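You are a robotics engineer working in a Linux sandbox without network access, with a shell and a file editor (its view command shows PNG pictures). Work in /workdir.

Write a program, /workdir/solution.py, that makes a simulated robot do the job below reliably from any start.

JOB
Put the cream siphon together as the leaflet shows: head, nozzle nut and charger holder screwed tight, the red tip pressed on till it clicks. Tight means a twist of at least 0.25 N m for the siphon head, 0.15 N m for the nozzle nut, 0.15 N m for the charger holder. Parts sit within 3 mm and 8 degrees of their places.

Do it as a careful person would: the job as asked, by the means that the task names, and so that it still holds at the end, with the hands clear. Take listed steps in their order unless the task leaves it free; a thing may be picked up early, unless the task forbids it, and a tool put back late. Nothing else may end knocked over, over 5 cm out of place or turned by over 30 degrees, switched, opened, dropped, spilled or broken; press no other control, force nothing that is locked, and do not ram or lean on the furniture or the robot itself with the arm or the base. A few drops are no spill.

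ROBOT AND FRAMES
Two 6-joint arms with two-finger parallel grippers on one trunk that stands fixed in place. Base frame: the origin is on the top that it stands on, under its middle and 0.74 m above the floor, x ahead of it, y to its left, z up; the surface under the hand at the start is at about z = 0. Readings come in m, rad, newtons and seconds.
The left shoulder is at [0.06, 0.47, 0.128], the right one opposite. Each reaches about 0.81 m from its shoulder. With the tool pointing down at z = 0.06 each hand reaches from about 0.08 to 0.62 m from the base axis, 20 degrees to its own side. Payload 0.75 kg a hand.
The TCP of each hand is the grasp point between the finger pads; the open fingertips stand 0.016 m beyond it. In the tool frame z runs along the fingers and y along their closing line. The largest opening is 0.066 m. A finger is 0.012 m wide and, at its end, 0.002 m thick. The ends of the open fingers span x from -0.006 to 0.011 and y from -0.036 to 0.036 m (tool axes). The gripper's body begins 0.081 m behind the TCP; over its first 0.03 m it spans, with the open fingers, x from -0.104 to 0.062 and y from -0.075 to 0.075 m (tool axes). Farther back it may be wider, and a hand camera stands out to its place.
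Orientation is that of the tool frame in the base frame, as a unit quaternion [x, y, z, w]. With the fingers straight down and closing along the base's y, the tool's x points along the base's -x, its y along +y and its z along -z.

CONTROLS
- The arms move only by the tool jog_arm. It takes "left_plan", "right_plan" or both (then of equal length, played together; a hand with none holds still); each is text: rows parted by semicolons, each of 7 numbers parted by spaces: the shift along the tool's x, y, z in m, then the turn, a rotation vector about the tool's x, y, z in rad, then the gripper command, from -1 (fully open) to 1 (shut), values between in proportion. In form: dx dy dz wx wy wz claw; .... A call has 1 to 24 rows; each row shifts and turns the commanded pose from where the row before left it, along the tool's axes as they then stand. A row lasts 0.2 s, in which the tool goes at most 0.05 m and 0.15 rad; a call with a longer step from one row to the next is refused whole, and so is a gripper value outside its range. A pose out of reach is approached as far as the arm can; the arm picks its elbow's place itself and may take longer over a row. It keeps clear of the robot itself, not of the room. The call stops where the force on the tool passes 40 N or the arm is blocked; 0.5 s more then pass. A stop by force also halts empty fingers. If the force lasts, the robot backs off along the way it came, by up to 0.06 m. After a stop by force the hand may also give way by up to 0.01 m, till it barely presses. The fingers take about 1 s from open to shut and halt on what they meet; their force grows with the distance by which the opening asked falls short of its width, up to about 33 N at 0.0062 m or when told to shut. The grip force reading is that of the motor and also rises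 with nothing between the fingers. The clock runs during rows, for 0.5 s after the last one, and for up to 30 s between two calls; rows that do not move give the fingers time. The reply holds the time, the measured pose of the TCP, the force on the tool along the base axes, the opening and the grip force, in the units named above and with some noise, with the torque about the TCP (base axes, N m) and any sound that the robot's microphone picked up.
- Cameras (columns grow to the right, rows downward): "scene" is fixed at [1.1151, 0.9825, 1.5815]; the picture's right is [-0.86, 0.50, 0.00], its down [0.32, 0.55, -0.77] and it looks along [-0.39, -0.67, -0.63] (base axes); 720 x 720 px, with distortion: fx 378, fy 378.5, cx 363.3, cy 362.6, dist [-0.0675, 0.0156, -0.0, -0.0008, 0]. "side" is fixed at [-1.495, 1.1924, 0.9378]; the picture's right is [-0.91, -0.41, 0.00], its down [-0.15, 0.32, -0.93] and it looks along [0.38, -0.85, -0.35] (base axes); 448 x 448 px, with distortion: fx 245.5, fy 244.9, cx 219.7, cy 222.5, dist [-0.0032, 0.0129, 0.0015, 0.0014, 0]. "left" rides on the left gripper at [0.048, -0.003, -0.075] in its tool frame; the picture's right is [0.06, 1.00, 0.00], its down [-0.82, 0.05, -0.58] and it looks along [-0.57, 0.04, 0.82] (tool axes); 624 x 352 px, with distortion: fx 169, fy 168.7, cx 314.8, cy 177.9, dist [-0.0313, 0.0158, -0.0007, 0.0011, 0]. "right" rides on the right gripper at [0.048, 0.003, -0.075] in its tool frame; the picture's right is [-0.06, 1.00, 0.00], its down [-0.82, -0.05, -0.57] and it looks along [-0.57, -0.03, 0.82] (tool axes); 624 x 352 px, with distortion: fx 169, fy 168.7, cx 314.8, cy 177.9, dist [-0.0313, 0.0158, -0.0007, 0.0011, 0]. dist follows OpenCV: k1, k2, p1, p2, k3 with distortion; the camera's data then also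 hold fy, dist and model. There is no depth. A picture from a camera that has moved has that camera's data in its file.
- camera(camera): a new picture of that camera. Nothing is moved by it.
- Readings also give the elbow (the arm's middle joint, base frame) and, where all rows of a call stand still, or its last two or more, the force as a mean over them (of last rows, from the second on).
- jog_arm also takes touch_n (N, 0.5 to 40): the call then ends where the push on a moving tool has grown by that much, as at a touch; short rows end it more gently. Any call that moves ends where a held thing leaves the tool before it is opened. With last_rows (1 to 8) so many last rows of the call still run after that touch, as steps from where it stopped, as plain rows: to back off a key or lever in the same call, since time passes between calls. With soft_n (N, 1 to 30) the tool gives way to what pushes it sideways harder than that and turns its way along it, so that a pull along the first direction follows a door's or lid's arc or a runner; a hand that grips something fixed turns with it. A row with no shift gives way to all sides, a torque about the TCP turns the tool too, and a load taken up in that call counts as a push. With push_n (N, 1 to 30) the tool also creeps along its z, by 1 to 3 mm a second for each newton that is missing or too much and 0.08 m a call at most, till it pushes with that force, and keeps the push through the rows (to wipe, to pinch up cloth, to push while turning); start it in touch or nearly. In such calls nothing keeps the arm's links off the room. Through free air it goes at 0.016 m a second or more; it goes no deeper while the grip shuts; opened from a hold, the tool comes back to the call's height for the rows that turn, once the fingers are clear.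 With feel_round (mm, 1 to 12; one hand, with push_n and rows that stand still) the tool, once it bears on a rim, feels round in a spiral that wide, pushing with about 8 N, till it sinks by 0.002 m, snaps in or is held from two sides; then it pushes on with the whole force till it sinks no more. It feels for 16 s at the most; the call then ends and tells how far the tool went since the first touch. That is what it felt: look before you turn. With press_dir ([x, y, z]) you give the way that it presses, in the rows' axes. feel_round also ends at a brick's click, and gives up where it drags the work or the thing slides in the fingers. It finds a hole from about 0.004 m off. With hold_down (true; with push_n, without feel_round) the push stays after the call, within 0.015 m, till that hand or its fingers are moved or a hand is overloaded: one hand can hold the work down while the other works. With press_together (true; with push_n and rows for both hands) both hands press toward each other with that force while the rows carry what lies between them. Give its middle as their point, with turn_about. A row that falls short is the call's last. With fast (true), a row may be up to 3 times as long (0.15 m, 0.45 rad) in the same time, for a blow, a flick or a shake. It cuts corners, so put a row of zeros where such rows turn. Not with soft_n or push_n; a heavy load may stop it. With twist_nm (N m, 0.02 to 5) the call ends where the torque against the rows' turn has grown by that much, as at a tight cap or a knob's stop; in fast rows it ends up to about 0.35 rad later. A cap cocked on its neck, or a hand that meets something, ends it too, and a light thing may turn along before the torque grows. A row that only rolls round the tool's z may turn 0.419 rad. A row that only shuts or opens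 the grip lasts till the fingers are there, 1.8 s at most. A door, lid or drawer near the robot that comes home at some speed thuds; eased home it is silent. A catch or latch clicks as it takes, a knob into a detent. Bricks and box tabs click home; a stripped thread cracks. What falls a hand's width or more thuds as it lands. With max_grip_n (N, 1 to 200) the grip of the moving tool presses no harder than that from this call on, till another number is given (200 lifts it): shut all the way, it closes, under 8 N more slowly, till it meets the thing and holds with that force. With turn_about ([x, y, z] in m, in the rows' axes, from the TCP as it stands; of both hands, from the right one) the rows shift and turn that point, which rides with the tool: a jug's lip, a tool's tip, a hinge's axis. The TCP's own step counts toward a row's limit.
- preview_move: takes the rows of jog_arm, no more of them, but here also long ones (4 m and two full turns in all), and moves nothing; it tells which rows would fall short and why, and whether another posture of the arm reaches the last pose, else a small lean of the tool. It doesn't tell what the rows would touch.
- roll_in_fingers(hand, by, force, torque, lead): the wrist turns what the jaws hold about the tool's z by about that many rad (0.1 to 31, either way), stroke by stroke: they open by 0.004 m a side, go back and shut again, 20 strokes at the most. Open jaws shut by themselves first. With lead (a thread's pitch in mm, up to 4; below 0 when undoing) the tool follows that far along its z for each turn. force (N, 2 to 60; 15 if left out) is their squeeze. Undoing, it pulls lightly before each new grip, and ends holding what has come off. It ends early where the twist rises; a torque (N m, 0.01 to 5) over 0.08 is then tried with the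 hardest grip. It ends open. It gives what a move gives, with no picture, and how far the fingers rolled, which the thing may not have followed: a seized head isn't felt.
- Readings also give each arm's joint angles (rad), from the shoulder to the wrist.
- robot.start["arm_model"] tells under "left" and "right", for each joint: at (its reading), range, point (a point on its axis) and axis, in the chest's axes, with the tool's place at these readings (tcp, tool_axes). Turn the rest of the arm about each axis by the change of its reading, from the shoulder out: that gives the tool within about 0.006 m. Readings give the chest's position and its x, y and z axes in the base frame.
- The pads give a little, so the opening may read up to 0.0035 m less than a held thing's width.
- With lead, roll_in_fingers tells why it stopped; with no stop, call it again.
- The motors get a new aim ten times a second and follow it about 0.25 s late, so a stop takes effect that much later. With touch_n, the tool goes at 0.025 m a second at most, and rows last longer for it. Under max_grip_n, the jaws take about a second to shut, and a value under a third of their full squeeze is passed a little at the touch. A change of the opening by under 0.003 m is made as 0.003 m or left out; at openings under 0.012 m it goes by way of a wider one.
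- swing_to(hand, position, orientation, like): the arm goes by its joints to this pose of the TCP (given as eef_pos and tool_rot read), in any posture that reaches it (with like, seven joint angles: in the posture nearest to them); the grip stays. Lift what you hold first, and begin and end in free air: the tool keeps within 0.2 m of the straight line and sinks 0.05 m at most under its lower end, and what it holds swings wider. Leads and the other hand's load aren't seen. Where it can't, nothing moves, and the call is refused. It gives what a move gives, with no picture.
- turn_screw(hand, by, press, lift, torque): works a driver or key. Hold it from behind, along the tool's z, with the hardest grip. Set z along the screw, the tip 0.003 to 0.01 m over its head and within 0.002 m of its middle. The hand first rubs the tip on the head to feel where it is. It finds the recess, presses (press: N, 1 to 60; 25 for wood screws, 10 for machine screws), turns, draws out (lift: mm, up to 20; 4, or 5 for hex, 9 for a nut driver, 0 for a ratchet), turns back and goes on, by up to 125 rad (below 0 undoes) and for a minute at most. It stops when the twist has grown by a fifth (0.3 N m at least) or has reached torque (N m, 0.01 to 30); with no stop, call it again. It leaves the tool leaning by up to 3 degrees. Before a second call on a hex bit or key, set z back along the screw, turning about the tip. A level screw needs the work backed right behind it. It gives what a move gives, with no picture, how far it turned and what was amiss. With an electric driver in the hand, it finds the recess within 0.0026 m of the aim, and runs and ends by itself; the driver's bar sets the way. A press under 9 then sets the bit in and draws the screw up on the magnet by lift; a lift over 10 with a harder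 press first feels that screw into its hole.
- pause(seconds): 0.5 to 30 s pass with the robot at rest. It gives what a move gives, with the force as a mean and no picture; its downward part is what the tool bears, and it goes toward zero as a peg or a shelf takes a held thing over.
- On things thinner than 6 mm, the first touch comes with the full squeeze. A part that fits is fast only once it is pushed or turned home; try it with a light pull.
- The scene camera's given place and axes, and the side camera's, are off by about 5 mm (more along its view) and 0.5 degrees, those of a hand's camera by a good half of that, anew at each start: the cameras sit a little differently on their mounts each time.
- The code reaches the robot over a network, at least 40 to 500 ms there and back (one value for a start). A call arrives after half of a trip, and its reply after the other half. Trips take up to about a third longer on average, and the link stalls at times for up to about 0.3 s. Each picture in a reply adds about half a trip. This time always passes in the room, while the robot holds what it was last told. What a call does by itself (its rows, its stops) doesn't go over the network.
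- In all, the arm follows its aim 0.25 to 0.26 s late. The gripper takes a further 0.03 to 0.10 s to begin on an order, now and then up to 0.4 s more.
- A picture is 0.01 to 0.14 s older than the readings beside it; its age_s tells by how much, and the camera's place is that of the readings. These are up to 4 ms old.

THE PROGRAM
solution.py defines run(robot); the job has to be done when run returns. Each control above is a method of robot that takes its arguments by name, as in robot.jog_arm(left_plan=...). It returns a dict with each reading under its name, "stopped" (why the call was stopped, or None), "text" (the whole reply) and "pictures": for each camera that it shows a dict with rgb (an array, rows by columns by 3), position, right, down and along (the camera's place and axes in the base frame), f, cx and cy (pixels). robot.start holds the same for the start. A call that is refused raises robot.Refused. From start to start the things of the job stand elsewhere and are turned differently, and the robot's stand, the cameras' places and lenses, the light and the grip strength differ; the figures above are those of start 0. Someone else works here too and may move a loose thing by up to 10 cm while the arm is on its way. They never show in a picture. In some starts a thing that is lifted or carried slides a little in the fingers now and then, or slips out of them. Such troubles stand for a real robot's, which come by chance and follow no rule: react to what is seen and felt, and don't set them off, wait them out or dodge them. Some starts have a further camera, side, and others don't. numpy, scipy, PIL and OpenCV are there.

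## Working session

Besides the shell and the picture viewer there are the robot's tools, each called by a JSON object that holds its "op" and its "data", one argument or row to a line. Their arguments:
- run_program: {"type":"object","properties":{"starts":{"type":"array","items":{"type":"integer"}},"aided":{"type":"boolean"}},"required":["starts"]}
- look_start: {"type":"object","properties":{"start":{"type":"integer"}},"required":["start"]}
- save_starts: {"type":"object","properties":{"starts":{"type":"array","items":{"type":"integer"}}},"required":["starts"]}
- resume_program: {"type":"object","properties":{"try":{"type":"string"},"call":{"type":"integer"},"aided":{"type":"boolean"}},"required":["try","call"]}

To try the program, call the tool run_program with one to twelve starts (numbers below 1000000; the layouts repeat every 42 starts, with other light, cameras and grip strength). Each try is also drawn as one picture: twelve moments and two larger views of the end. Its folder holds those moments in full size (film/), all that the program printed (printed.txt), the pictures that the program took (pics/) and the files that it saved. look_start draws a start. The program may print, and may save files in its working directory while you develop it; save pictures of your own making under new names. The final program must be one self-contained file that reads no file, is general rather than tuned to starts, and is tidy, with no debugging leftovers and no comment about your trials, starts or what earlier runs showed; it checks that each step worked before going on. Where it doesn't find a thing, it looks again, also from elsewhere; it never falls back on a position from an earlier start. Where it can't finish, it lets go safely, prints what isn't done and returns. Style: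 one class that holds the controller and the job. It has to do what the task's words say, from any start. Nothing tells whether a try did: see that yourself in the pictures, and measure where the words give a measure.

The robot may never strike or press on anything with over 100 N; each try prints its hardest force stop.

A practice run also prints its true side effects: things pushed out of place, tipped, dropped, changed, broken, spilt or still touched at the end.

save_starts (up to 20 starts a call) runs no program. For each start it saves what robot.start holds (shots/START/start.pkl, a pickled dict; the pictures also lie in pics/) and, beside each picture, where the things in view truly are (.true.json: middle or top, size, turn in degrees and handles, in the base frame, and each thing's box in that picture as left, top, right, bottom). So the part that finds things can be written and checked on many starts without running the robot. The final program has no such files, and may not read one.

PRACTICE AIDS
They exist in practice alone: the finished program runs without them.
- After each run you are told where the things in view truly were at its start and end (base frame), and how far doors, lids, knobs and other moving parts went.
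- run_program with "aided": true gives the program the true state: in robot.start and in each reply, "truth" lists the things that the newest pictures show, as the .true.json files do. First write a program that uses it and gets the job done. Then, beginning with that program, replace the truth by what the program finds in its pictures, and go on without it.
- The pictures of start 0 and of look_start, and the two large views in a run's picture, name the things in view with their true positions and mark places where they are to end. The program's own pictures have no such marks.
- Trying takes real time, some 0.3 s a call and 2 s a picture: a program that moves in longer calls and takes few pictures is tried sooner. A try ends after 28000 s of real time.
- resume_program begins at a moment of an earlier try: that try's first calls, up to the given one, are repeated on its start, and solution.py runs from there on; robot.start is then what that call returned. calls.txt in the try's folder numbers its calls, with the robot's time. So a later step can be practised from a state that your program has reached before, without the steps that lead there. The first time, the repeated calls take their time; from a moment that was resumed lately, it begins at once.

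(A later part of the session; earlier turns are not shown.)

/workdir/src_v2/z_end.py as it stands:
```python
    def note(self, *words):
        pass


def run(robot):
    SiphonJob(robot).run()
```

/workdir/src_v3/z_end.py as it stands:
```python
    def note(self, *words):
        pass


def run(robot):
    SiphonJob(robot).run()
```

```bash
cd /workdir && cat src/h_job.py src/z_end.py
```

```text
    # ------------------------------------------------------------ the steps

    def place_bottle(self):
        """Stands the bottle where both hands can work on it."""
        self.find_siphon()
        spot, self.turner = self.work_spot()
        if length((spot - self.places["bottle"][:3, 3])[:2]) > 0.001:
            ground = pose(p=spot)
            hand = self.take("bottle", ground, 0.0)
            self.bring(hand, ground, 0.0)
            self.lower(hand, ground, 0.008, 0.002)
            self.sink(hand, ground, 0.02, 6.0)
            self.let_go(hand)
            self.find_siphon()
            if length(self.places["bottle"][:3, 3] - spot) > 0.02:
                raise self.Trouble("the bottle does not stand where it was put")

    def watch(self, hand, name, placed=False):
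        """Sets the other hand's camera to see the held part and its mouth from the side, clear of the way down."""
        arm, watcher, mouth = self.arms[hand], OTHER[hand], self.seat(name)
        stations = [self.over(hand, mouth @ self.entry(hand, name), 0.0), self.over(hand, mouth, -SEATS[name].depth)]
        ahead = np.array([nearest(q, arm.q) for q in self.angles(hand, np.array(stations + [stations[1] @ pose(p=-APPROACH * UP)]))])
        arm.ahead = ahead[np.isfinite(ahead).all(1)]
        try:
            if not placed or self.clearance(watcher, self.arms[watcher].q, things={})[0] < 0.012:
                marks = apply(mouth, np.outer([-0.015, 0, HOVER], UP))
                unlike = [self.view_from(hand).camera[:3, 3], mouth[:3, 3] + np.cross(self.tool(hand)[:3, 1], UP)]
                if not self.look_at(watcher, marks, 0.11, (0.15, 0.6), unlike):
                    raise self.Trouble(f"the seat of the {name} cannot be watched")
        finally:
            arm.ahead = ahead[:0]

    def entry(self, hand, name, share=1.0, **ahead):
        """How the held part enters its mouth: straight, but for the gasket, which goes in with its far edge first."""
        toward = -apply(invert(self.seat(name)) @ self.over(hand, self.seat(name), 0.0), PAD)
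        return slanted(toward, share, **ahead) if name == "gasket" else np.eye(4)

    def line_up(self, hand, name):
        """Brings the held part just over its mouth, till the pictures show it in line."""
        for allowed in np.array([0.5, 0.5, 0.5, 0.7, 0.9, 1.2, 1.5]) * MM * (1 if name == "piston" else 1.4):
            self.sight(hand)
            mouth = self.seat(name) @ self.entry(hand, name)
            *aside, height = self.offset(hand, mouth)
            self.note("offset", self.offset(hand, mouth) * 1000, (self.tool(hand) @ self.arms[hand].load.place)[:2, 2])
            if length(aside) < allowed and height < 0.006:
                return mouth
            self.watch(hand, name, placed=True)
            high = height > 0.014 or length(aside) > 0.004
            self.lower(hand, mouth, 0.01 if high else 0.0035, 0.002 if high else 0.8 * allowed)
        raise self.Trouble(f"the {name} does not come in line with its seat")

    def level(self, hand, name):
        """Levels the ring whose far edge is in the mouth, with that edge against the wall."""
        for share, ahead, height in ((1.0, 1.0, -2.0), (0.65, 1.5, -3.0), (0.3, 1.5, -3.5), (0.0, 1.0, -4.0)):
            reply = self.glide(hand, self.over(hand, self.seat(name) @ self.entry(hand, name, share, ahead=ahead * MM), height * MM), 0.003)
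            self.note("   level", self.offset(hand, self.seat(name)) * 1000, reply[hand + "_ft_force"])

    def put_on(self, name):
        """Takes a part up and sets it on its seat, while the other hand watches from the side."""
        seat = SEATS[name]
        if not self.on_siphon(name):
            self.locate(name)
        hand = self.take(name, self.seat(name), seat.depth)
        self.driven.discard(name)
        self.bring(hand, self.seat(name), seat.depth)
        self.watch(hand, name)
        for peck in range(8 if name == "piston" else 4):
            aside = 0.0006 * (peck > 1) * turn(2, 2.4 * peck)[0]
            mouth = self.line_up(hand, name)
            if name == "gasket":
                self.sink(hand, mouth, 0.0015, seat.push)
                self.level(hand, name)
            depth = self.sink(hand, shifted(self.seat(name), aside), seat.depth, seat.push)
            self.note("sunk", depth * 1000)
            if depth > seat.entered:
                break
            self.glide(hand, self.over(hand, self.seat(name), 0.009), 0.004)
        else:
            raise self.Trouble(f"the {name} does not go onto its seat")
        self.let_go(hand)
        if np.isinf(self.inspect(name, [self.look(hand), self.look(OTHER[hand])])):
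            raise self.Trouble(f"the {name} does not sit right")

    def assemble(self, name):
        """One step of the leaflet."""
        if name == "bottle":
            return self.place_bottle()
        if name not in self.built:
            self.put_on(name)
        if name in DRIVES:
            (self.press if name == "tip" else self.screw)(name)
            self.withdraw(self.turner, 0.045)
            self.withdraw(OTHER[self.turner], 0.06)
            self.rest(OTHER[self.turner])
            if self.inspect(name) > 0.0022:
                raise self.Trouble(f"the {name} is not home")
        self.built[name] = SEATS[name].home
        self.stand(self.places["bottle"])

    def clear_hands(self):
        """Puts down what is held, lets go of what is gripped, and takes both hands out of the way."""
        hands = sorted(self.arms, key=lambda hand: (bool(self.arms[hand].load), -self.tool(hand)[2, 3]))
        for hand in hands * 2:
            arm = self.arms[hand]
            with suppress(self.Trouble, self.robot.Refused):
                if arm.load:
                    self.put_aside(hand)
                elif arm.grip == 1 or self.clearance(hand, arm.q)[0] < 0.004:
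                    self.withdraw(hand, 0.05)
            with suppress(self.Trouble, self.robot.Refused):
                self.rest(hand)

    def achieve(self, name):
        """Tries a step till it has worked, looking at how things stand after each trouble."""
        for attempt in range(ATTEMPTS):
            try:
                if attempt % 3 == 2:
                    self.seek([other for other in LOOKS if other not in self.built and not self.on_siphon(other)], self.survey())
                if attempt and name in SEATS:
                    self.find_siphon()
                    if name not in self.places or self.on_siphon(name):
                        self.inspect(name)
                self.assemble(name)
                return True
            except (self.Trouble, self.robot.Refused) as trouble:
                print(f"{name}: {trouble}")
                self.note("TROUBLE", trouble)
            finally:
                self.clear_hands()
        return False

    def run(self):
        self.take_stock()
        steps = ["bottle", *SEATS]
        while steps and self.achieve(steps[0]):
            steps.pop(0)
        print("Not done: " + ", ".join(steps) if steps else "The siphon is put together.")
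    def note(self, *words):
        pass

    def note_fit(self, score, views, tint):
        self.last_score, self.last_views, self.last_tint = score, views, tint


def run(robot):
    SiphonJob(robot).run()
```

```bash
cd /workdir && cat src/f_hands.py src/g_screw.py
```

```text
    # ------------------------------------------------------------ taking and giving

    def grasps(self, name, headings, tilts, height=None, depth=None, across=PAD[0]):
        """Tool poses in the part's frame, with the fingers to both sides of its axis."""
        grip = GRIPS[name]
        R = pointing(headings, tilts)
        return pose(R, UP * (height or grip.height) - R @ np.array([across, grip.aside, FINGERTIP - (depth or grip.depth)]))

    def set_down_ways(self, hand, name, grasp, mouth, depth, things):
        """The readings and costs with which the held part can go down at the mouth, for all headings."""
        spins = pose(turn(2, np.linspace(-np.pi, np.pi, 72, endpoint=False)))
        levels = pose(p=np.outer([HOVER, 0, -depth], UP))
        ways = mouth @ levels @ spins[:, None] @ grasp
        extras = [ways[:, -1] @ pose(p=(0, 0, -0.03))] + [mouth @ spins @ slanted(-grasp[:3, 3], 1.0) @ grasp] * (name == "gasket")
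        return self.rank(hand, np.concatenate([ways, np.stack(extras, 1)], 1), GRIPS[name].width + 0.008, things)

    def best_grasp(self, name, things, mouth=None, depth=0.0, narrow=False):
        """How a loose part is best taken, with a narrow and shallow grasp if asked, so that it can go that deep into a mouth; or None."""
        place, grip = self.places[name], GRIPS[name]
        up = place[2, :3]
        if up[2] > 0.6:
            headings, tilts = np.linspace(-np.pi, np.pi, 48, endpoint=False), np.linspace(-0.2, grip.tilt + 0.3 * narrow, 6 + 2 * narrow)
        else:
            leans = np.arange(-5, 6) * 0.11 if narrow else [-0.15, 0, 0.15]
            headings, tilts = np.arctan2(-up[1], -up[0]) + np.add.outer([0, np.pi], leans).ravel(), np.arange(0.95 - 0.2 * narrow, 2, 0.2)
            tilts = np.r_[tilts, -tilts]
        if name == "head":
            headings = headings[np.abs(np.cos(headings)) > 0.75]
        opening = min(WIDEST, grip.width + (0.8 if narrow else 2) * GAP)
        best = Record(cost=np.inf)
        for hand, tilt in product(self.arms, tilts):
            grasps = self.grasps(name, headings, tilt, depth=min(grip.depth, 0.005) if narrow else None)
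            ways = place @ grasps[:, None] @ pose(p=np.outer([-APPROACH, -APPROACH / 2, 0], UP))
            ways = np.concatenate([ways, shifted(ways[:, -1:], LIFT * UP)], 1)
            q, cost = self.rank(hand, ways, opening, things, 0.003 * narrow)
            cost += 4 * np.abs(ways[:, 0, 2, 1]) + 0.5 * (1 + ways[:, 0, 2, 2]) + 1.5 * (tilt < -0.5) + grip.level * abs(tilt)
            i = cost.argmin()
            if cost[i] < best.cost and mouth is not None:
                cost[i] += self.set_down_ways(hand, name, grasps[i], mouth, depth, things)[1].min()
            if cost[i] < best.cost:
                best = Record(cost=cost[i], hand=hand, grasp=grasps[i], q=q[i, 0], opening=opening)
        return best if np.isfinite(best.cost) else None

    def regrasp(self, name, grasp, tool):
        """The pose of the tool for this grasp, with the round part's frame turned to suit the tool's heading."""
        place = self.places[name]
        side = place[:3, :3].T @ tool[:3, 1]
        return place @ pose(turn(2, np.arctan2(side[1], side[0]) - np.arctan2(grasp[1, 1], grasp[0, 1]))) @ grasp

    def refit(self, name, view):
        """Fits a loose part anew, to one picture from near by."""
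        place = self.places[name]
        screens = {other: at for other, at in self.without(name).items() if distance_to(other, at, middle_of(name, place)) < 0.12}
        spin = 0.1 if abs(place[2, 2]) < 0.6 or name == "head" else 0.0
        found, = best_of([fit([group(start, (0.002, 0.002, 0.001), 0.01, spin)], [view], screens, slack=0)
                          for start in ({name: place}, sought({name: place}, [view], screens, 0.008, 0.002))])
        self.note("refit", name, found.score, (middle_of(name, found.parts[name]) - middle_of(name, place)) * 1000)
        if found.score < FOUND:
            raise self.Trouble(f"the {name} is not where it lay")
        self.places.update(found.parts)

    def close_on(self, hand, name, force):
        self.set_grip(hand, max_grip_n=force)
        self.note("width", name, self.arms[hand].opening)
        if not 0.6 < self.arms[hand].opening / GRIPS[name].width < 1.35:
            raise self.Trouble(f"the {hand} hand missed the {name}")

    def above_ground(self, hand, tool):
        """The tool's pose, raised as far as it takes to keep the fingertips off the board and the table."""
        half = self.arms[hand].opening / 2 + 0.002
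        tips = apply(tool, list(product((-0.0025, 0.009), (-half, half), (FINGERTIP,))))
        return shifted(tool, max(0.0, (BOARD * (self.past_board(tips) < 0) + 0.002 - tips[:, 2]).max()) * UP)

    def take(self, name, mouth=None, depth=0.0):
        """Takes a loose part up, and returns the hand that holds it. If it cannot go to the mouth from where it lies, it is first laid elsewhere."""
        way = self.best_grasp(name, self.without(name), mouth, depth) or self.best_grasp(name, self.without(name), mouth, depth, True)
        if not way:
            if mouth is not None:
                self.put_aside(self.take(name))
            raise self.Trouble(f"no hand can take the {name} as it lies and bring it to its place")
        hand, grip = way.hand, GRIPS[name]
        self.note("grasp", name, hand, "cost", way.cost, "tilt", np.arctan2(-way.grasp[2, 0], -way.grasp[2, 2]), way.q.round(2), way.opening)
        self.rest(OTHER[hand])
        self.set_grip(hand, way.opening, max_grip_n=200)
        self.travel(hand, way.q)
        for back in (0.6 * APPROACH, 0):
            self.refit(name, self.look(hand))
            goal = self.above_ground(hand, self.regrasp(name, way.grasp, self.tool(hand))) @ pose(p=(0, 0, -back))
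            self.glide(hand, goal, 0.006)
            self.settle(hand, goal, 0.0015 if back else 0.0008, rise=0.003 if back else 0.001)
        tool, lift = self.tool(hand), LIFT + depth * self.on_siphon(name)
        self.close_on(hand, name, grip.force)
        self.arms[hand].load = Record(name=name, place=centred(invert(tool) @ self.places.pop(name), grip), taken_at=tool)
        self.glide(hand, shifted(tool, lift * UP), 0.006)
        return hand

    def free_spots(self, *leaving):
        """Level spots on the board and the table, and how far each is from the nearest thing but those that are leaving."""
        spots = np.array(list(product(np.arange(0.13, 0.42, 0.015), np.arange(-0.3, 0.301, 0.015), [0.0])))
        spots = np.vstack([self.places[name][:3, 3] for name in leaving[:1]] + [spots])
        spots[:, 2] = BOARD * (self.past_board(spots) < 0)
        free = {name: distance_to(name, place, spots) for name, place in self.without(*leaving).items()}
        level = np.min([np.abs(self.past_board(spots))] + [free.pop(name) for name in list(free) if name not in GRIPS], 0) > 0.04
        free = np.min([*free.values(), self.from_relief(spots + 0.06 * UP), self.from_relief(spots + 0.26 * UP) - 0.075], 0)
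        return spots[level], free[level]

    def put_aside(self, hand):
        """Puts what the hand holds down on a free spot, standing or lying as it was found."""
        load = self.arms[hand].load
        if load.name in SEATS:
            *aside, height = self.offset(hand, self.seat(load.name))
            if length(aside) < 0.02 and height < HOVER:
                self.glide(hand, shifted(self.tool(hand), (HOVER - height) * UP), 0.005)
        R = (load.taken_at @ load.place)[:3, :3]
        R = frame(R[:, 2] * ((0, 0, 1) if abs(R[2, 2]) > 0.6 else (1, 1, 0)), R[:, 0])
        resting = pose(R, -R[:, 2] * HEIGHT[load.name] / 2)
        resting = shifted(resting, -lowest(load.name, resting) * UP)
        spots, free = self.free_spots()
        for spot in spots[np.argsort(length(spots - (0.27, 0.1 * SIDE[hand], 0)) - 5 * free.clip(max=0.11))[:80:4]]:
            q, cost = self.set_down_ways(hand, load.name, resting @ invert(load.place), pose(p=spot), 0.0, self.places)
            if np.isfinite(cost.min()):
                self.travel(hand, q[cost.argmin(), 0])
                goal = self.above_ground(hand, true_tool(SIDE[hand], self.arms[hand].errors, q[cost.argmin(), 1]))
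                self.glide(hand, shifted(goal, 0.003 * UP), 0.005)
                self.settle(hand, goal, 0.002, tries=5)
                return self.let_go(hand)
        raise self.Trouble(f"there is no free spot for the {load.name}")

    def sight(self, hand):
        """Fits the held part, which may have slid or turned between the pads, and the siphon to pictures of both hands."""
        views = [self.look(hand), self.look(OTHER[hand])]
        load, tool = self.arms[hand].load, self.tool(hand)
        starts = [tool @ about(PAD, (0, angle, 0)) @ load.place for angle in (0, -0.15, 0.15, -0.35, 0.35)]
        place, score, _ = self.fit_with_top(load.name, starts, views, 0.0007, 0.007, 0.1, pivot=apply(tool, PAD))
        if score < FOUND - 0.05:
            raise self.Trouble(f"the {load.name} is not in the hand as it should be")
        load.place = invert(tool) @ place

    def over(self, hand, mouth, height):
        """The tool's pose that puts the held part in line with the mouth, its end that high over it."""
        load = self.arms[hand].load
        part = self.tool(hand) @ load.place
        return pose(frame(mouth[:3, 2], part[:3, 0]), apply(mouth, height * UP)) @ invert(load.place)

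    def offset(self, hand, mouth):
        """Where the held part's end is in the frame of the mouth."""
        return (invert(mouth) @ self.tool(hand) @ self.arms[hand].load.place)[:3, 3]

    def bring(self, hand, mouth, depth):
        load = self.arms[hand].load
        q, cost = self.set_down_ways(hand, load.name, invert(load.place), mouth, depth, self.places)
        if np.isinf(cost.min()):
            raise self.Trouble(f"the {load.name} cannot be brought to its place")
        self.note("bring", cost.min(), q[cost.argmin(), 0].round(2))
        self.travel(hand, q[cost.argmin(), 0])

    def lower(self, hand, mouth, height, within=0.0004):
        """Brings the held part in line with the mouth, that high over it, coming from above."""
        if self.offset(hand, mouth)[2] > height + 0.004:
            self.glide(hand, self.over(hand, mouth, height + 0.002), 0.004)
        done = self.settle(hand, self.over(hand, mouth, height), within, self.arms[hand].load.place[:3, 3], 0.0015)
        self.note("lowered", height * 1000, done, self.offset(hand, mouth) * 1000)

    def sink(self, hand, mouth, depth, push):
        """Lowers the held part step by step till it is that deep in the mouth or meets that push, and tells how deep it got."""
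        arm = self.arms[hand]
        give = np.clip(push * (jacobian(arm.side, arm.q)[2] ** 2 / STIFFNESS).sum(), 0.0045, 0.016)
        height, behind, easy, felt = self.offset(hand, mouth)[2], 0.0, (arm.aim, arm.play), [2.0]
        for _ in range(40):
            if height < 0.0005 - depth or behind > give or felt[-1] > np.median(felt) + 2.5 * push:
                break
            asked = min(0.005 if height < -0.02 and not behind else 0.003, height + depth + 0.001)
            felt.append(self.glide(hand, self.over(hand, mouth, height - asked), 0.004)[hand + "_ft_force"][2])
            gained = height - self.offset(hand, mouth)[2]
            height, behind = height - gained, max(0.0, behind + asked - 1.5 * gained)
            if behind < 0.003:
                easy = (arm.aim, arm.play)
            self.note("   sink", self.offset(hand, mouth) * 1000, behind * 1000, give * 1000, felt[-1])
        if behind >= 0.003:
            self.send(hand, [easy[0]])
            arm.play = easy[1]
        return -height

    def work_spot(self):
        """A free place for the bottle, where one hand can screw from above while the other holds the bottle; and the former hand."""
        spots, free = self.free_spots(*self.built)
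        reaches = length(spots[:, None, :2] - SHOULDER[:2] * [(1, 1), (1, -1)])
        near, far, moves = reaches.min(1), reaches.max(1), length((spots - self.places["bottle"][:3, 3])[:, :2])
        cost = 20 * (near - 0.42).clip(0) + 12 * (far - 0.58).clip(0) + 15 * (0.12 - free).clip(0) + 10 * (0.2 - spots[:, 0]).clip(0)
        cost += np.where((free < 0.06) | (near > 0.455), np.inf, moves + 0.4 * (moves > 0))
        best = (np.inf,)
        for i in np.argsort(cost)[:60]:
            hand = list(self.arms)[reaches[i].argmin()]
            total = cost[i] + self.holds(OTHER[hand], pose(p=spots[i]))[2].min() if cost[i] < best[0] - 1.0 else np.inf
            if total < best[0] - 0.1:
                best = min(best, (total + 2 * self.hindered(spots[i]), i, hand))
        if len(best) == 1:
            raise self.Trouble("there is no free place to work at")
        self.note("spot", best, spots[best[1]], cost[best[1]], free[best[1]])
        return spots[best[1]], best[2]

    def hindered(self, spot):
        """How many of the parts near a spot will be hard to take once the siphon stands there."""
        near = [name for name, place in self.without(*self.built).items() if name in SEATS and length(middle_of(name, place) - spot) < 0.17]
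        top = pose(p=spot + (HEIGHT["siphon"] + 0.01) * UP)
        return sum(not self.best_grasp(name, {**self.without(name, *self.built), "siphon": pose(p=spot)}, top) for name in near)

    def holds(self, hand, place):
        """Grasps round the bottle's body that leave the other hand room above, with their readings and costs."""
        headings = np.linspace(-np.pi, np.pi, 48, endpoint=False)
        grasps = np.vstack([self.grasps("bottle", headings, tilt, 0.095, 0.013) for tilt in (1.25, 1.4, 1.55, -1.1, -1.3, -1.5)])
        ways = place @ grasps[:, None] @ pose(p=np.outer([-0.06, -0.03, 0], UP))
        return (grasps, *self.rank(hand, ways, WIDEST, {**self.without(*self.built), "sweep": place}))

    def withdraw(self, hand, back=APPROACH):
        """Opens the fingers, if they are shut, and draws them back."""
        arm = self.arms[hand]
        if arm.grip == 1:
            self.set_grip(hand, arm.opening + 0.012, max_grip_n=200)
        goal = self.tool(hand) @ pose(p=(0, 0, -back))
        self.glide(hand, goal, 0.006)
        self.settle(hand, goal, 0.005, rise=0.006)
        arm.strained = True

    def let_go(self, hand):
        arm = self.arms[hand]
        self.places[arm.load.name] = self.tool(hand) @ arm.load.place
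        arm.load = None
        self.withdraw(hand)

    # ------------------------------------------------------------ screwing and pressing

    def hold_bottle(self, hand):
        grasps, q, cost = self.holds(hand, self.places["bottle"])
        if np.isinf(cost.min()):
            raise self.Trouble("the bottle cannot be held where it stands")
        self.note("hold", cost.min(), cost.argmin() // 48, q[cost.argmin(), 0].round(2))
        self.set_grip(hand, WIDEST, max_grip_n=200)
        self.travel(hand, q[cost.argmin(), 0])
        for back in (0.035, 0.0):
            self.refit_built([self.look(hand)])
            goal = self.regrasp("bottle", grasps[cost.argmin()], self.tool(hand)) @ pose(p=(0, 0, -back))
            self.glide(hand, goal, 0.006)
            self.settle(hand, goal, 0.001, rise=0.003)
        self.close_on(hand, "bottle", 200)

    def from_above(self, name, roll, across=0.0):
        """The turner's pose on the part's axis, with its last joint about at this roll and its fingers beside what is in their way."""
        drive, place = DRIVES[name], self.places[name]
        tools = place @ self.grasps(name, np.linspace(-np.pi, np.pi, 120, endpoint=False), 0.0, drive.height, drive.depth, across)
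        rolls = -SIDE[self.turner] * self.angles(self.turner, tools)[:, 0, 5]
        cost = np.abs(rolls - roll) + 9 * (np.abs(rolls) > 2.85)
        if name in ("head", "tip"):
            cost += 9 * (np.abs(tools[:, :3, 0] @ place[:3, 0]) < 0.8)
        if np.isnan(cost).all():
            raise self.Trouble(f"the {name} cannot be reached from above")
        return tools[np.nanargmin(cost)]

    def rolled(self):
        return -SIDE[self.turner] * self.arms[self.turner].q[5]

    def roll(self, angle, step, **options):
        """Turns the turner's last joint alone; positive angles tighten."""
        count = int(abs(angle) / step) + 1
        return self.send(self.turner, list(self.arms[self.turner].aim @ pose(turn(2, angle * np.arange(1, count + 1) / count))), **options)

    def drive(self, name, angle, step, **options):
        """Turns the gripped part on its thread, and books how far it went."""
        start = self.rolled()
        reply = self.roll(angle, step, **options)
        angle = self.rolled() - start
        self.built[name] = max(SEATS[name].home, self.built[name] - DRIVES[name].pitch * angle / (2 * np.pi))
        self.stand(self.places["bottle"] @ pose(turn(2, -angle * (name == "head"))))
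        if self.arms[self.turner].opening < 0.6 * GRIPS[name].width:
            raise self.Trouble(f"the fingers slid off the {name}")
        return reply

    def twist(self, reply):
        """The torque against the turner's tightening."""
        arm = self.arms[self.turner]
        return -chain(arm.side, arm.q)[0][:3, 2] @ reply[self.turner + "_moment"]

    def hold_and_hover(self, name, roll):
        """One hand takes hold of the bottle, and the other opens over the part."""
        self.rest(self.turner)
        self.hold_bottle(OTHER[self.turner])
        self.set_grip(self.turner, GRIPS[name].width + 0.013, max_grip_n=200)
        goal = self.angles(self.turner, shifted(self.from_above(name, roll), APPROACH * UP))[0]
        if np.isnan(goal).any():
            raise self.Trouble(f"the {name} cannot be reached from above")
        self.travel(self.turner, goal)

    def reach_round(self, name, heights, across=0.0):
        """Lowers the turner on the part's axis by these heights, looking anew before each."""
        for up in heights:
            self.refit_built([self.look(self.turner)], np.arange(-3, 4) * 0.3 if name == "head" and up else (0.0,))
            goal = shifted(self.from_above(name, self.rolled(), across), up * UP)
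            self.glide(self.turner, goal, 0.007)
            self.settle(self.turner, goal, 0.002 if up else 0.0008, UP * (FINGERTIP - DRIVES[name].depth), 0.004 if up else 0.0015)

    def loosen_grip(self, name):
        self.set_grip(self.turner, GRIPS[name].width + 0.011, max_grip_n=200)

    def turn_back(self, name, roll, across=0.0):
        """Lets go of the part, turns the wrist back to this roll and reaches round the part again."""
        hand, lift = self.turner, DRIVES[name].lift
        if lift:
            self.withdraw(hand, lift)
        else:
            self.loosen_grip(name)
        self.roll(-SIDE[hand] * self.angles(hand, self.from_above(name, roll))[0, 5] - self.rolled(), 0.41)
        self.reach_round(name, (0.02, 0) if lift else (0,), across)

    def wrench(self, name, friction):
        """Grips hard and turns on in small steps, till the twist is well over tight or the fingers slide. Returns the twists felt."""
        arm, tight = self.arms[self.turner], DRIVES[name].tight
        self.close_on(self.turner, name, 200)
        width, felt = arm.opening, [0.0]
        while len(felt) <= 10 and self.rolled() < 2.85 and felt[-1] < tight + SURPLUS:
            reply = self.drive(name, 0.06, 0.04)
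            felt.append(self.twist(reply) - friction)
            if reply["stopped"] or arm.opening < width - 0.001 or max(felt) > max(tight, felt[-1] + 0.09):
                break
        self.note("   wrench", self.rolled(), np.round(felt[1:], 2), reply[OTHER[self.turner] + "_moment"][2] if felt[1:] else "", width, arm.opening)
        return felt

    def tighten(self, name, friction):
        """Twists the part home, with a fresh grip whenever the fingers slide. Tells whether it came tight."""
        tight, peaks = DRIVES[name].tight, []
        while True:
            felt = self.wrench(name, friction)
            peaks.append(max(felt))
            if peaks[-1] > tight + SURPLUS or sum(peak > tight + 0.45 * SURPLUS for peak in peaks) == 3:
                return True
            if len(peaks) == 6 or (len(felt) > 10 and peaks[-1] < 0.07):
                return max(peaks) > tight + 0.25 * SURPLUS
            if self.rolled() > 2.3 or DRIVES[name].lift:
                self.turn_back(name, 0.8, 0.002)
            else:
                self.loosen_grip(name)
                self.reach_round(name, (0,), 0.002)

    def screw(self, name):
        """Screws a part that lies on its thread tight, stroke by stroke."""
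        hand, drive, seat = self.turner, DRIVES[name], SEATS[name]
        self.hold_and_hover(name, -STROKE - 0.2)
        idle, snags = [self.twist(self.roll(0.1, 0.05)) for _ in range(2)], 0
        self.reach_round(name, (0.02, 0))
        for _ in range(11):
            self.close_on(hand, name, drive.squeeze)
            self.driven.add(name)
            self.glide(hand, shifted(self.tool(hand), -0.002 * UP))
            reply = self.drive(name, STROKE - 0.05 - self.rolled(), 0.25, twist_nm=0.1)
            self.note("stroke", self.rolled(), "left", (self.built[name] - seat.home) * 1000, self.twist(reply), reply[OTHER[hand] + "_moment"][2], np.round(idle, 2))
            if not reply["stopped"]:
                idle.append(self.twist(reply))
            elif self.built[name] > (seat.loose + seat.home) / 2 and snags < 2:
                snags += 1
                self.drive(name, -min(1.5, self.rolled() + 2.85), 0.2)
            elif self.tighten(name, np.clip(np.median(idle), 0.0, 0.2)):
                return
            self.turn_back(name, -STROKE)
        raise self.Trouble(f"the {name} does not come tight")

    def press(self, name):
        """Presses a part straight down till it clicks."""
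        hand, arm = self.turner, self.arms[self.turner]
        self.hold_and_hover(name, 0.0)
        self.reach_round(name, (0.02, 0))
        self.close_on(hand, name, 200)
        self.driven.add(name)
        start, self.sounds, clicked = self.tool(hand), [], 0
        for _ in range(18):
            sunk = start[2, 3] - self.tool(hand)[2, 3]
            push = self.glide(hand, shifted(start, -(sunk + 0.003) * UP), 0.002)[hand + "_ft_force"][2]
            self.note("   press", (self.tool(hand) - start)[:3, 3] * 1000, push)
            clicked += any("snap" in sound or "click" in sound for sound in self.sounds)
            if clicked > 2 or push > (26 if clicked else 33) or sunk > 0.016:
                break
        self.send(hand, [chain(arm.side, arm.q)[0]])
```

```bash
cd /workdir && cat src/d_motion.py
```

```text
# ---------------------------------------------------------------- the job

CELL = 0.01  # the map of what stands round the parts
MAP_CORNER = np.array([-0.3, -0.8, 0.0])
MAP = MAP_CORNER + CELL * np.moveaxis(np.indices((120, 161, 50)), 0, -1)
MAP_X, MAP_Y = MAP[:, :, 0, 0], MAP[:, :, 0, 1]
BOARD, BOARD_SIZE = 0.01, np.array([0.5, 0.28])  # the parts lie on the table or on a board this thick and large
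NEST = np.array([0.1245, 0.067, 0.0])  # the board has a round nest about here and one opposite
LEAFLET = (0.42, 0.27)  # its width and height
FOUND, SURE = 0.38, 0.52  # the shares of an outline that must lie on edges
MARGIN = 0.02  # kept from everything on the way
GAP = 0.008  # between an open finger and the part
APPROACH, LIFT, HOVER = 0.04, 0.035, 0.03  # the straight stretches to a grasp, up from it, and down to a mouth
STROKE = 2.6  # the wrist rolls that far each way
SURPLUS = 0.15  # threads are twisted that much harder than asked (N m)
ATTEMPTS = 7
# Poses of the right hand for the first pictures (x, y, z, heading, tilt, lean); the left hand mirrors them.
SURVEY = [(0.33, -0.40, 0.29, 0.8, 0.6, -0.2), (0.22, -0.45, 0.22, 1.4, 0.6, 0.1), (0.14, -0.36, 0.30, 2.5, 0.0, -0.3),
          (0.12, -0.30, 0.24, 1.4, 0.7, -0.1), (0.14, -0.20, 0.26, 0.4, 0.7, 0.3), (0.22, -0.28, 0.23, 1.5, -0.4, -0.6),
          (0.31, -0.24, 0.28, 2.8, -0.3, 0.3), (0.25, 0.00, 0.22, 2.6, -0.3, -0.2), (0.13, -0.07, 0.23, -0.2, -0.2, -0.3),
          (0.24, -0.13, 0.28, -0.6, -0.2, 0.2), (0.29, -0.14, 0.22, 0.1, 0.3, 0.0)]
REST = (0.24, -0.42, 0.28, 0.3, 0.0, 0.0)


class SiphonJob:
    """The controller of both arms and the steps of the leaflet."""

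    class Trouble(Exception):
        """A step did not go as it should."""

    def __init__(self, robot):
        self.robot = robot
        self.random = np.random.default_rng(0)
        self.arms = {}
        for hand, side in SIDE.items():
            model, picture = robot.start["arm_model"][hand], robot.start["pictures"][hand]
            q = np.delete(model["at"], 2)
            self.arms[hand] = Record(side=side, q=q, aim=chain(side, q)[0], play=np.zeros(6), grip=-1.0, opening=WIDEST, load=None,
                                     strained=False, ahead=np.zeros((0, 6)), errors=np.zeros(len(ERROR_SPREAD)), lens=lens_of(picture),
                                     mount=invert(chain(side, q)[0]) @ picture_pose(picture))
        self.places = {}  # where the parts that are in no hand stand or lie
        self.built = {"bottle": 0.0}  # what is put together so far, with the height of each part on its base
        self.driven = set()  # the parts that have been screwed or pressed, and so may not be lifted off again
        self.turner = None  # the hand that works from above while the other holds the bottle
        self.sounds = []
        self.board = np.eye(4)
        self.set_relief(np.where(MAP_X > 0.47, 0.27, 0.15))

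    # ------------------------------------------------------------ moving

    def call(self, name, **arguments):
        reply = getattr(self.robot, name)(**arguments)
        self.sounds += [str(reply["heard"])] if reply.get("heard") else []
        for hand, arm in self.arms.items():
            if hand + "_eef_pos" in reply:
                q = np.delete(reply[hand + "_joint angles"], 2)
                J = jacobian(arm.side, q)[:3]
                rest = reply[hand + "_eef_pos"] - chain(arm.side, q)[0][:3, 3]
                arm.q = q + np.linalg.solve(J.T @ J + 0.03 * np.eye(6), J.T @ rest)
                arm.opening = reply[hand + "_grip_width"]
        return reply

    def tool(self, hand):
        arm = self.arms[hand]
        return true_tool(arm.side, arm.errors, arm.q)

    def angles(self, hand, tools):
        """The joint readings, in both wrist postures, at which the tool truly has these poses."""
        arm = self.arms[hand]
        q = postures(arm.side, invert(foot_pose(arm.side, arm.errors)) @ tools) - arm.errors[:6]
        return q - arm.errors[6:12] * weight_torque(arm.side, q)

    def aimed(self, hand):
        arm = self.arms[hand]
        q = nearest(postures(arm.side, arm.aim), arm.q)
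        return arm.q if np.isnan(q).any() or np.abs(q - arm.q).max() > 0.5 else q

    def send(self, hand, aims, grip=None, **options):
        """Plays commanded poses as rows, and keeps track of the commanded pose."""
        arm = self.arms[hand]
        arm.grip = arm.grip if grip is None else grip
        steps = []
        for before, after in zip([arm.aim, *aims], aims):
            step = invert(before) @ after
            only_rolls = length(step[:3, 3]) + length(step[2, :2]) < 1e-7
            count = int(max(length(step[:3, 3]) / 0.048, length(rotvec(step[:3, :3])) / (0.415 if only_rolls else 0.145))) + 1
            steps += list(between(before, after, np.arange(1, count + 1) / count))
        for batch in np.array_split(steps, (len(steps) + 23) // 24):
            moves = invert(np.array([arm.aim, *batch[:-1]])) @ batch
            rows = np.column_stack([moves[:, :3, 3], rotvec(moves[:, :3, :3]), np.full(len(batch), arm.grip)])
            reply = self.call("jog_arm", **{hand + "_plan": "; ".join(" ".join(f"{v:.6f}" for v in row) for row in rows)}, **options)
            arm.aim = batch[-1]
            if reply["stopped"]:
                arm.aim, arm.play, arm.strained = chain(arm.side, arm.q)[0], np.zeros(6), True
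                break
        return reply

    def follow(self, hand, path, hop=0.0):
        """Moves the joints along a path of readings, leading each joint by its dead band.

        The arm ignores the least changes of its aim, unless they come with a hop."""
        arm = self.arms[hand]
        start, aimed = arm.q, self.aimed(hand)
        play, aims = arm.play, []
        for before, q in zip([start, *path], path):
            play = np.clip(play + 8 * (q - before), -PLAY, PLAY)
            aims.append(q + aimed - start + play - arm.play)
        aims, arm.play = list(chain(arm.side, aims)[0]), play
        reply = self.send(hand, [shifted(aims[0], hop * UP)] * bool(hop) + aims)
        if arm.load and arm.opening < 0.4 * GRIPS[arm.load.name].width:
            name, arm.load = arm.load.name, None
            raise self.Trouble(f"the {name} slipped out of the {hand} hand")
        if reply["stopped"]:
            raise self.Trouble(f"the {hand} arm was stopped on its way")
        return reply

    def line(self, hand, goal, step=0.015, start=None):
        """Joint readings along the straight way of the tool to the goal, or None."""
        arm = self.arms[hand]
        path = [arm.q if start is None else start]
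        here = true_tool(arm.side, arm.errors, path[0])
        move = invert(here) @ goal
        count = int(max(length(move[:3, 3]), 0.15 * length(rotvec(move[:3, :3]))) / step) + 1
        for options in self.angles(hand, between(here, goal, np.arange(1, count + 1) / count)):
            path.append(nearest(options, path[-1]))
        path = np.array(path[1:])
        return path if ((path > LOWEST) & (path < HIGHEST)).all() else None

    def glide(self, hand, goal, step=0.015):
        path = self.line(hand, goal, step)
        if path is None:
            raise self.Trouble(f"the {hand} hand cannot reach on")
        return self.follow(hand, path)

    def settle(self, hand, goal, within=0.0005, point=PAD, rise=0.001, tries=8):
        """Brings a point of the tool to its goal in small corrections, judged by the readings, unless it bears on something."""
        arm = self.arms[hand]
        for _ in range(tries):
            tool = self.tool(hand)
            miss, askew = apply(goal, point) - apply(tool, point), rotvec(goal[:3, :3] @ tool[:3, :3].T)
            self.note("   settle", (miss * 1000).round(1), (askew * 1000).round())
            if length(miss[:2]) < within and abs(miss[2]) < rise and length(askew) < 0.035:
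                return True
            miss[2] -= np.clip(miss[2], -rise / 2, rise / 2)
            weights = 1 / np.array([0.0001, 0.0001, 0.0002, 0.01, 0.01, 0.01])
            J = jacobian(arm.side, arm.q + arm.errors[:6], point) * weights[:, None]
            change = np.linalg.solve(J.T @ J + np.diag([1e4, 1e5, 1e4, 3e3, 3e3, 1e3]), J.T @ (np.r_[miss, askew] * weights))
            if self.follow(hand, [arm.q + 0.8 * change], hop=0.002)[hand + "_ft_force"][2] > 12 and miss[2] < 0:
                break
        return False

    def set_grip(self, hand, opening=None, **options):
        """Opens the fingers that far, or shuts them."""
        arm = self.arms[hand]
        grip = 1.0 if opening is None else float(np.clip(1 - 2 * opening / WIDEST, -1, 1))
        return self.send(hand, [arm.aim], grip, **options)

    # ------------------------------------------------------------ keeping clear

    def set_relief(self, heights):
        """Makes the distance map from the heights of what stands on the table, and from the robot's trunk."""
        z = MAP[0, 0, :, 2]
        trunk = np.hypot(MAP_X[..., None] + 0.25 * (z - 0.1).clip(0), MAP_Y[..., None]) < np.where(z < 0.1, 0.05, 0.03)
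        feet = np.hypot(MAP_X - SHOULDER[0], np.abs(MAP_Y) - SHOULDER[1])[..., None] < np.where(z < 0.03, 0.11, 0.075) * (z < 0.15)
        self.field = np.float32(CELL * (ndimage.distance_transform_edt(~(trunk | feet | (z < heights[..., None]))) - 0.5))

    def from_relief(self, points):
        return ndimage.map_coordinates(self.field, np.moveaxis((points - MAP_CORNER) / CELL, -1, 0), order=1, mode="nearest")

    def balls(self, hand, q, opening=None, loaded=True):
        """Centres and radii of the balls that cover the hand, what it holds, and the arm."""
        arm = self.arms[hand]
        own = hand_balls(arm.opening if opening is None else opening)
        if loaded and arm.load:
            held = part_balls(arm.load.name)
            own = np.vstack([own, np.column_stack([apply(arm.load.place, held[:, :3]), held[:, 3]])])
        tool, _, pivots = chain(arm.side, np.atleast_2d(q) + arm.errors[:6])
        shares = np.linspace(0, 1, 7)[:-1, None]
        links = [pivots[:, [a]] * (1 - s) + pivots[:, [b]] * s for a, b, s in ((2, 3, shares), (2, 0, shares[:3]))]
        centres = apply(foot_pose(arm.side, arm.errors), np.concatenate([apply(tool, own[:, :3]), *links], 1))
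        return centres, np.r_[own[:, 3], np.full(9, 0.045)]

    def without(self, *names):
        return {name: place for name, place in self.places.items() if name not in names}

    def past_board(self, points):
        """How far the points lie outside the board's edge; negative over the board."""
        sides = np.abs(apply(invert(self.board), points)[..., :2]) - BOARD_SIZE / 2
        return length(sides.clip(0)) + sides.max(-1).clip(max=0)

    def clearance(self, hand, q, opening=None, loaded=True, things=None, sink=0.0, alone=False):
        """For each set of readings the least distance of the arm from things, the table and the other arm, now and on its way ahead.

        For the fingers and their load, the table and the board count as lower by the sink."""
        centres, radii = self.balls(hand, q, opening, loaded)
        z = centres[..., 2].copy()
        z[:, :2 * len(FINGER_BALLS)] += sink
        z[:, len(hand_balls(0)):-9] += sink
        room = np.minimum(z, np.hypot(self.past_board(centres).clip(0), (z - BOARD).clip(0)))
        room = np.minimum(room, self.from_relief(centres))
        for name, place in (self.places if things is None else things).items():
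            room = np.minimum(room, distance_to(name, place, centres))
        if not alone:
            other = self.arms[OTHER[hand]]
            stations, sizes = self.balls(OTHER[hand], np.vstack([other.q, other.ahead]))
            for others in stations:
                squares = (centres ** 2).sum(-1)[..., None] + (others ** 2).sum(-1) - 2 * centres @ others.T
                room = np.minimum(room, (np.sqrt(squares.clip(0)) - sizes).min(-1))
        return (room - radii).min(1)

    def reachable(self, hand, ways, spare=0.1):
        """Readings for each way (tool poses in a row) in its easier wrist posture, and its cost; infinite where there is none."""
        arm = self.arms[hand]
        q = np.swapaxes(self.angles(hand, ways), 1, 2)
        fine = ((q > LOWEST + spare) & (q < HIGHEST - spare)).all(-1) & (q[..., 2] > 0.55) & (np.abs(q[..., 4]) > BENT)
        fine &= (np.abs(q[..., 3]) < 2.0) & (np.abs(q[..., 0] - 1) < 1.7) & (np.abs(q - q[:, :, :1]).max(-1) < 1.2)
        strain = 3 * (1.0 - q[..., 2]).clip(0) + 0.3 * q[..., 3] ** 2 + 2 * (0.6 - np.abs(q[..., 4])).clip(0) + 0.3 * (q[..., 4] < 0)
        cost = np.where(fine, 0.1 * length((q - arm.q) * TRAVEL) + strain, np.inf).max(-1)
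        return q[np.arange(len(q)), cost.argmin(-1)], cost.min(-1)

    def rank(self, hand, ways, opening, things, graze=0.0):
        """Readings and costs of the ways, with narrow places counted in. The hand may graze things that deep."""
        q, cost = self.reachable(hand, ways)
        fine = np.isfinite(cost)
        if fine.any():
            room = self.clearance(hand, q[fine].reshape(-1, 6), opening, False, things, 0.003, True).reshape(fine.sum(), -1) + graze
            cost[fine] += np.where(room.min(1) > 0, (0.012 / (room.clip(0) + 0.002)).mean(1), np.inf)
        return q, cost

    def plan(self, hand, goal):
        """Corners of a free way through joint space to the goal, or None."""
        arm = self.arms[hand]
        ends = np.array([arm.q, goal])
        room = self.clearance(hand, ends)

        def free(a, b):
            q = np.linspace(a, b, int(length((b - a) * TRAVEL) / 0.05) + 3)
            needed = (room - 0.002 + 0.04 * length((q[:, None] - ends) * TRAVEL)).min(1).clip(max=MARGIN)
            return (self.clearance(hand, q) > needed).all()

        if free(*ends):
            return [goal]
        tools = true_tool(arm.side, arm.errors, ends)
        nodes = [*ends, self.rest_angles(hand)]
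        for end, tool in zip(ends, tools):
            lifts = [z * UP - back * tool[:3, 2] for z in (0, 0.04, 0.09, 0.16) for back in (0, 0.05, 0.11) if z + back]
            nodes += [nearest(options, end) for options in self.angles(hand, shifted(tool, np.array(lifts)))]
            nodes += list(end - np.outer((0.12, 0.25, 0.45), (0, 1, 0, 0, 0, 0)))
        shares = self.random.random((70, 1))
        nodes += list(ends[0] * shares + ends[1] * (1 - shares) + self.random.normal((0, -0.3, 0, 0, 0, 0), (0.3, 0.25, 0.3, 0.3, 0.4, 0.5), (70, 6)))
        extra = np.array(nodes[2:])
        extra = extra[((extra > LOWEST + 0.08) & (extra < HIGHEST - 0.08)).all(1) & (extra[:, 2] > 0.55) & (np.abs(extra[:, 4]) > BENT)]
        nodes = np.vstack([ends, extra[self.clearance(hand, extra) > min(MARGIN, room.min() + 0.004)]])
        costs, checked = length((nodes[:, None] - nodes) * TRAVEL) + 0.15, set()
        costs[0, 1] = costs[1, 0] = np.inf
        for _ in range(300):
            before = csgraph.dijkstra(costs, indices=1, return_predecessors=True)[1]
            if before[0] < 0:
                return None
            way = [0]
            while way[-1] != 1:
                way.append(before[way[-1]])
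            for a, b in zip(way, way[1:]):
                if (a, b) not in checked and not free(nodes[a], nodes[b]):
                    costs[a, b] = costs[b, a] = np.inf
                    break
                checked.add((a, b))
            else:
                return list(nodes[way[1:]])
        return None

    def stretch(self, hand, start, end):
        """Readings from the start to the end, about a row apart and closer at both ends."""
        arm = self.arms[hand]
        tools = chain(arm.side, np.linspace(start, end, 12))[0]
        steps = invert(tools[:-1]) @ tools[1:]
        rows = 11 * max(length(steps[:, :3, 3]).max() / 0.042, length(rotvec(steps[:, :3, :3])).max() / 0.135)
        count = int(rows * (1.3 if arm.load else 1)) + 1
        return list(start + np.outer(np.r_[0.35, np.arange(1, count), count - 0.35, count] / count, end - start))

    def travel(self, hand, goal, corners=None):
        """Goes to the readings by a free way. Where the wrist passes through straight, the arm is swung by its joints."""
        arm = self.arms[hand]
        corners = corners or self.plan(hand, goal)
        if corners is None:
            raise self.Trouble(f"no free way for the {hand} arm")
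        if arm.strained:
            self.swing(hand, arm.q)
        path = []
        for a, b in zip([arm.q, *corners], corners):
            if a[4] * b[4] < 0:
                shares = (np.array([-BENT, BENT]) + abs(a[4])) / abs(a[4] - b[4])
                before, after = a + np.outer(shares.clip(0, 1), b - a)
                self.follow(hand, path + self.stretch(hand, a, before))
                path, a = [], after if self.swing(hand, after) else before
                self.note("   crossed", a is after, np.abs(arm.q - after).max())
            path += self.stretch(hand, a, b)
        self.follow(hand, path)
        if np.abs(arm.q - goal).max() > 0.15:
            arm.strained = True
            raise self.Trouble(f"the {hand} arm is not in the posture that was planned")

    def swing(self, hand, q):
        """Sets the commanded pose anew, to that of these joint angles. Tells whether the robot did so."""
        arm = self.arms[hand]
        aim = chain(arm.side, q)[0]
        with suppress(self.robot.Refused):
            self.call("swing_to", hand=hand, position=aim[:3, 3].tolist(), orientation=Rotation.from_matrix(aim[:3, :3]).as_quat().tolist(),
                      like=np.insert(q, 2, 0.0).tolist())
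            arm.aim, arm.play, arm.strained = aim, np.clip(q - arm.q, -PLAY, PLAY), False
        return arm.aim is aim

    def posed(self, hand, x, y, z, heading, tilt, lean):
        """The readings for a pose given for the right hand; mirrored for the left."""
        mirror = -SIDE[hand]
        return self.angles(hand, pose(pointing(mirror * heading, tilt, mirror * lean), (x, mirror * y, z)))[0]

    def rest_angles(self, hand):
        return self.posed(hand, *REST)

    def rest(self, hand):
        if np.abs(self.arms[hand].q - self.rest_angles(hand)).max() > 0.1:
            self.travel(hand, self.rest_angles(hand))

    # ------------------------------------------------------------ seeing

    def view_from(self, hand, picture=None, q=None):
        """What goes with a picture of this hand: the true place of its camera, and the hands in its way."""
        arm = self.arms[hand]
        view = Record(hand=hand, lens=arm.lens, maps={}, readings={h: a.q for h, a in self.arms.items()},
                      hulls={h: hand_hulls(a.opening + 0.002 * bool(a.load), h != hand) for h, a in self.arms.items()})
        if picture:
            arm.q = nearest(postures(arm.side, picture_pose(picture) @ invert(arm.mount)), arm.q)
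            view.rgb = np.ascontiguousarray(picture["rgb"], np.uint8)
            view.smooth = cv2.GaussianBlur(255 * (np.float32(view.rgb) / 255) ** 0.75, (0, 0), 0.6)
        view.readings[hand] = arm.q if q is None else q
        return self.place_view(view)

    def place_view(self, view):
        tools = {h: true_tool(a.side, a.errors, view.readings[h]) for h, a in self.arms.items()}
        arm = self.arms[view.hand]
        view.camera = tools[view.hand] @ true_mount(arm.errors, arm.mount)
        view.hands = [(invert(tools[h]), view.hulls[h]) for h in (view.hand, OTHER[view.hand])]
        return view

    def look(self, hand):
        return self.view_from(hand, self.call("camera", camera=hand)["pictures"][hand])

    def survey(self):
        """Pictures of the whole table from both hands."""
        views = []
        for hand in self.arms:
            self.rest(OTHER[hand])
            for spot in SURVEY:
                goal = self.posed(hand, *spot)
                corners = (not self.places or self.clearance(hand, goal)[0] > MARGIN) and self.plan(hand, goal)
                if corners:
                    self.travel(hand, goal, corners)
                    views.append(self.look(hand))
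        self.rest(hand)
        return views

    def calibrate(self, views):
        """Finds the errors of both arms from the pictures, and returns the points of the room that are well fixed."""
        readings = np.array([view.readings[view.hand] for view in views])
        hands = np.array([view.hand for view in views])

        def cameras_of(errors):
            cameras = np.zeros((len(views), 4, 4))
            for (hand, arm), own in zip(self.arms.items(), errors.reshape(2, -1)):
                cameras[hands == hand] = true_tool(arm.side, own, readings[hands == hand]) @ true_mount(own, arm.mount)
            return cameras

        found, spread = [features(view) for view in views], np.tile(ERROR_SPREAD, 2)
        errors = np.zeros(len(spread))
        for gate, widest, steps in ((0.16, 10, 14), (0.016, 2, 8), (0.011, 1, 6)):
            picture, track, rays = tracks(found, cameras_of(errors), gate)
            errors, points, scatter, miss = adjust_bundle(cameras_of, errors, spread, picture, track, rays, views[0].lens.focal[0],
                                                          np.geomspace(widest, 0.3, steps).clip(0.5))
            self.note("calibrated", len(points), np.median(miss), np.bincount(picture, miss < 1))
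        for arm, own in zip(self.arms.values(), errors.reshape(2, -1)):
            arm.errors = own
        for view in views:
            self.place_view(view)
        return points[(scatter < 0.01) & (np.bincount(track, miss < 1.0) >= 3)]
```

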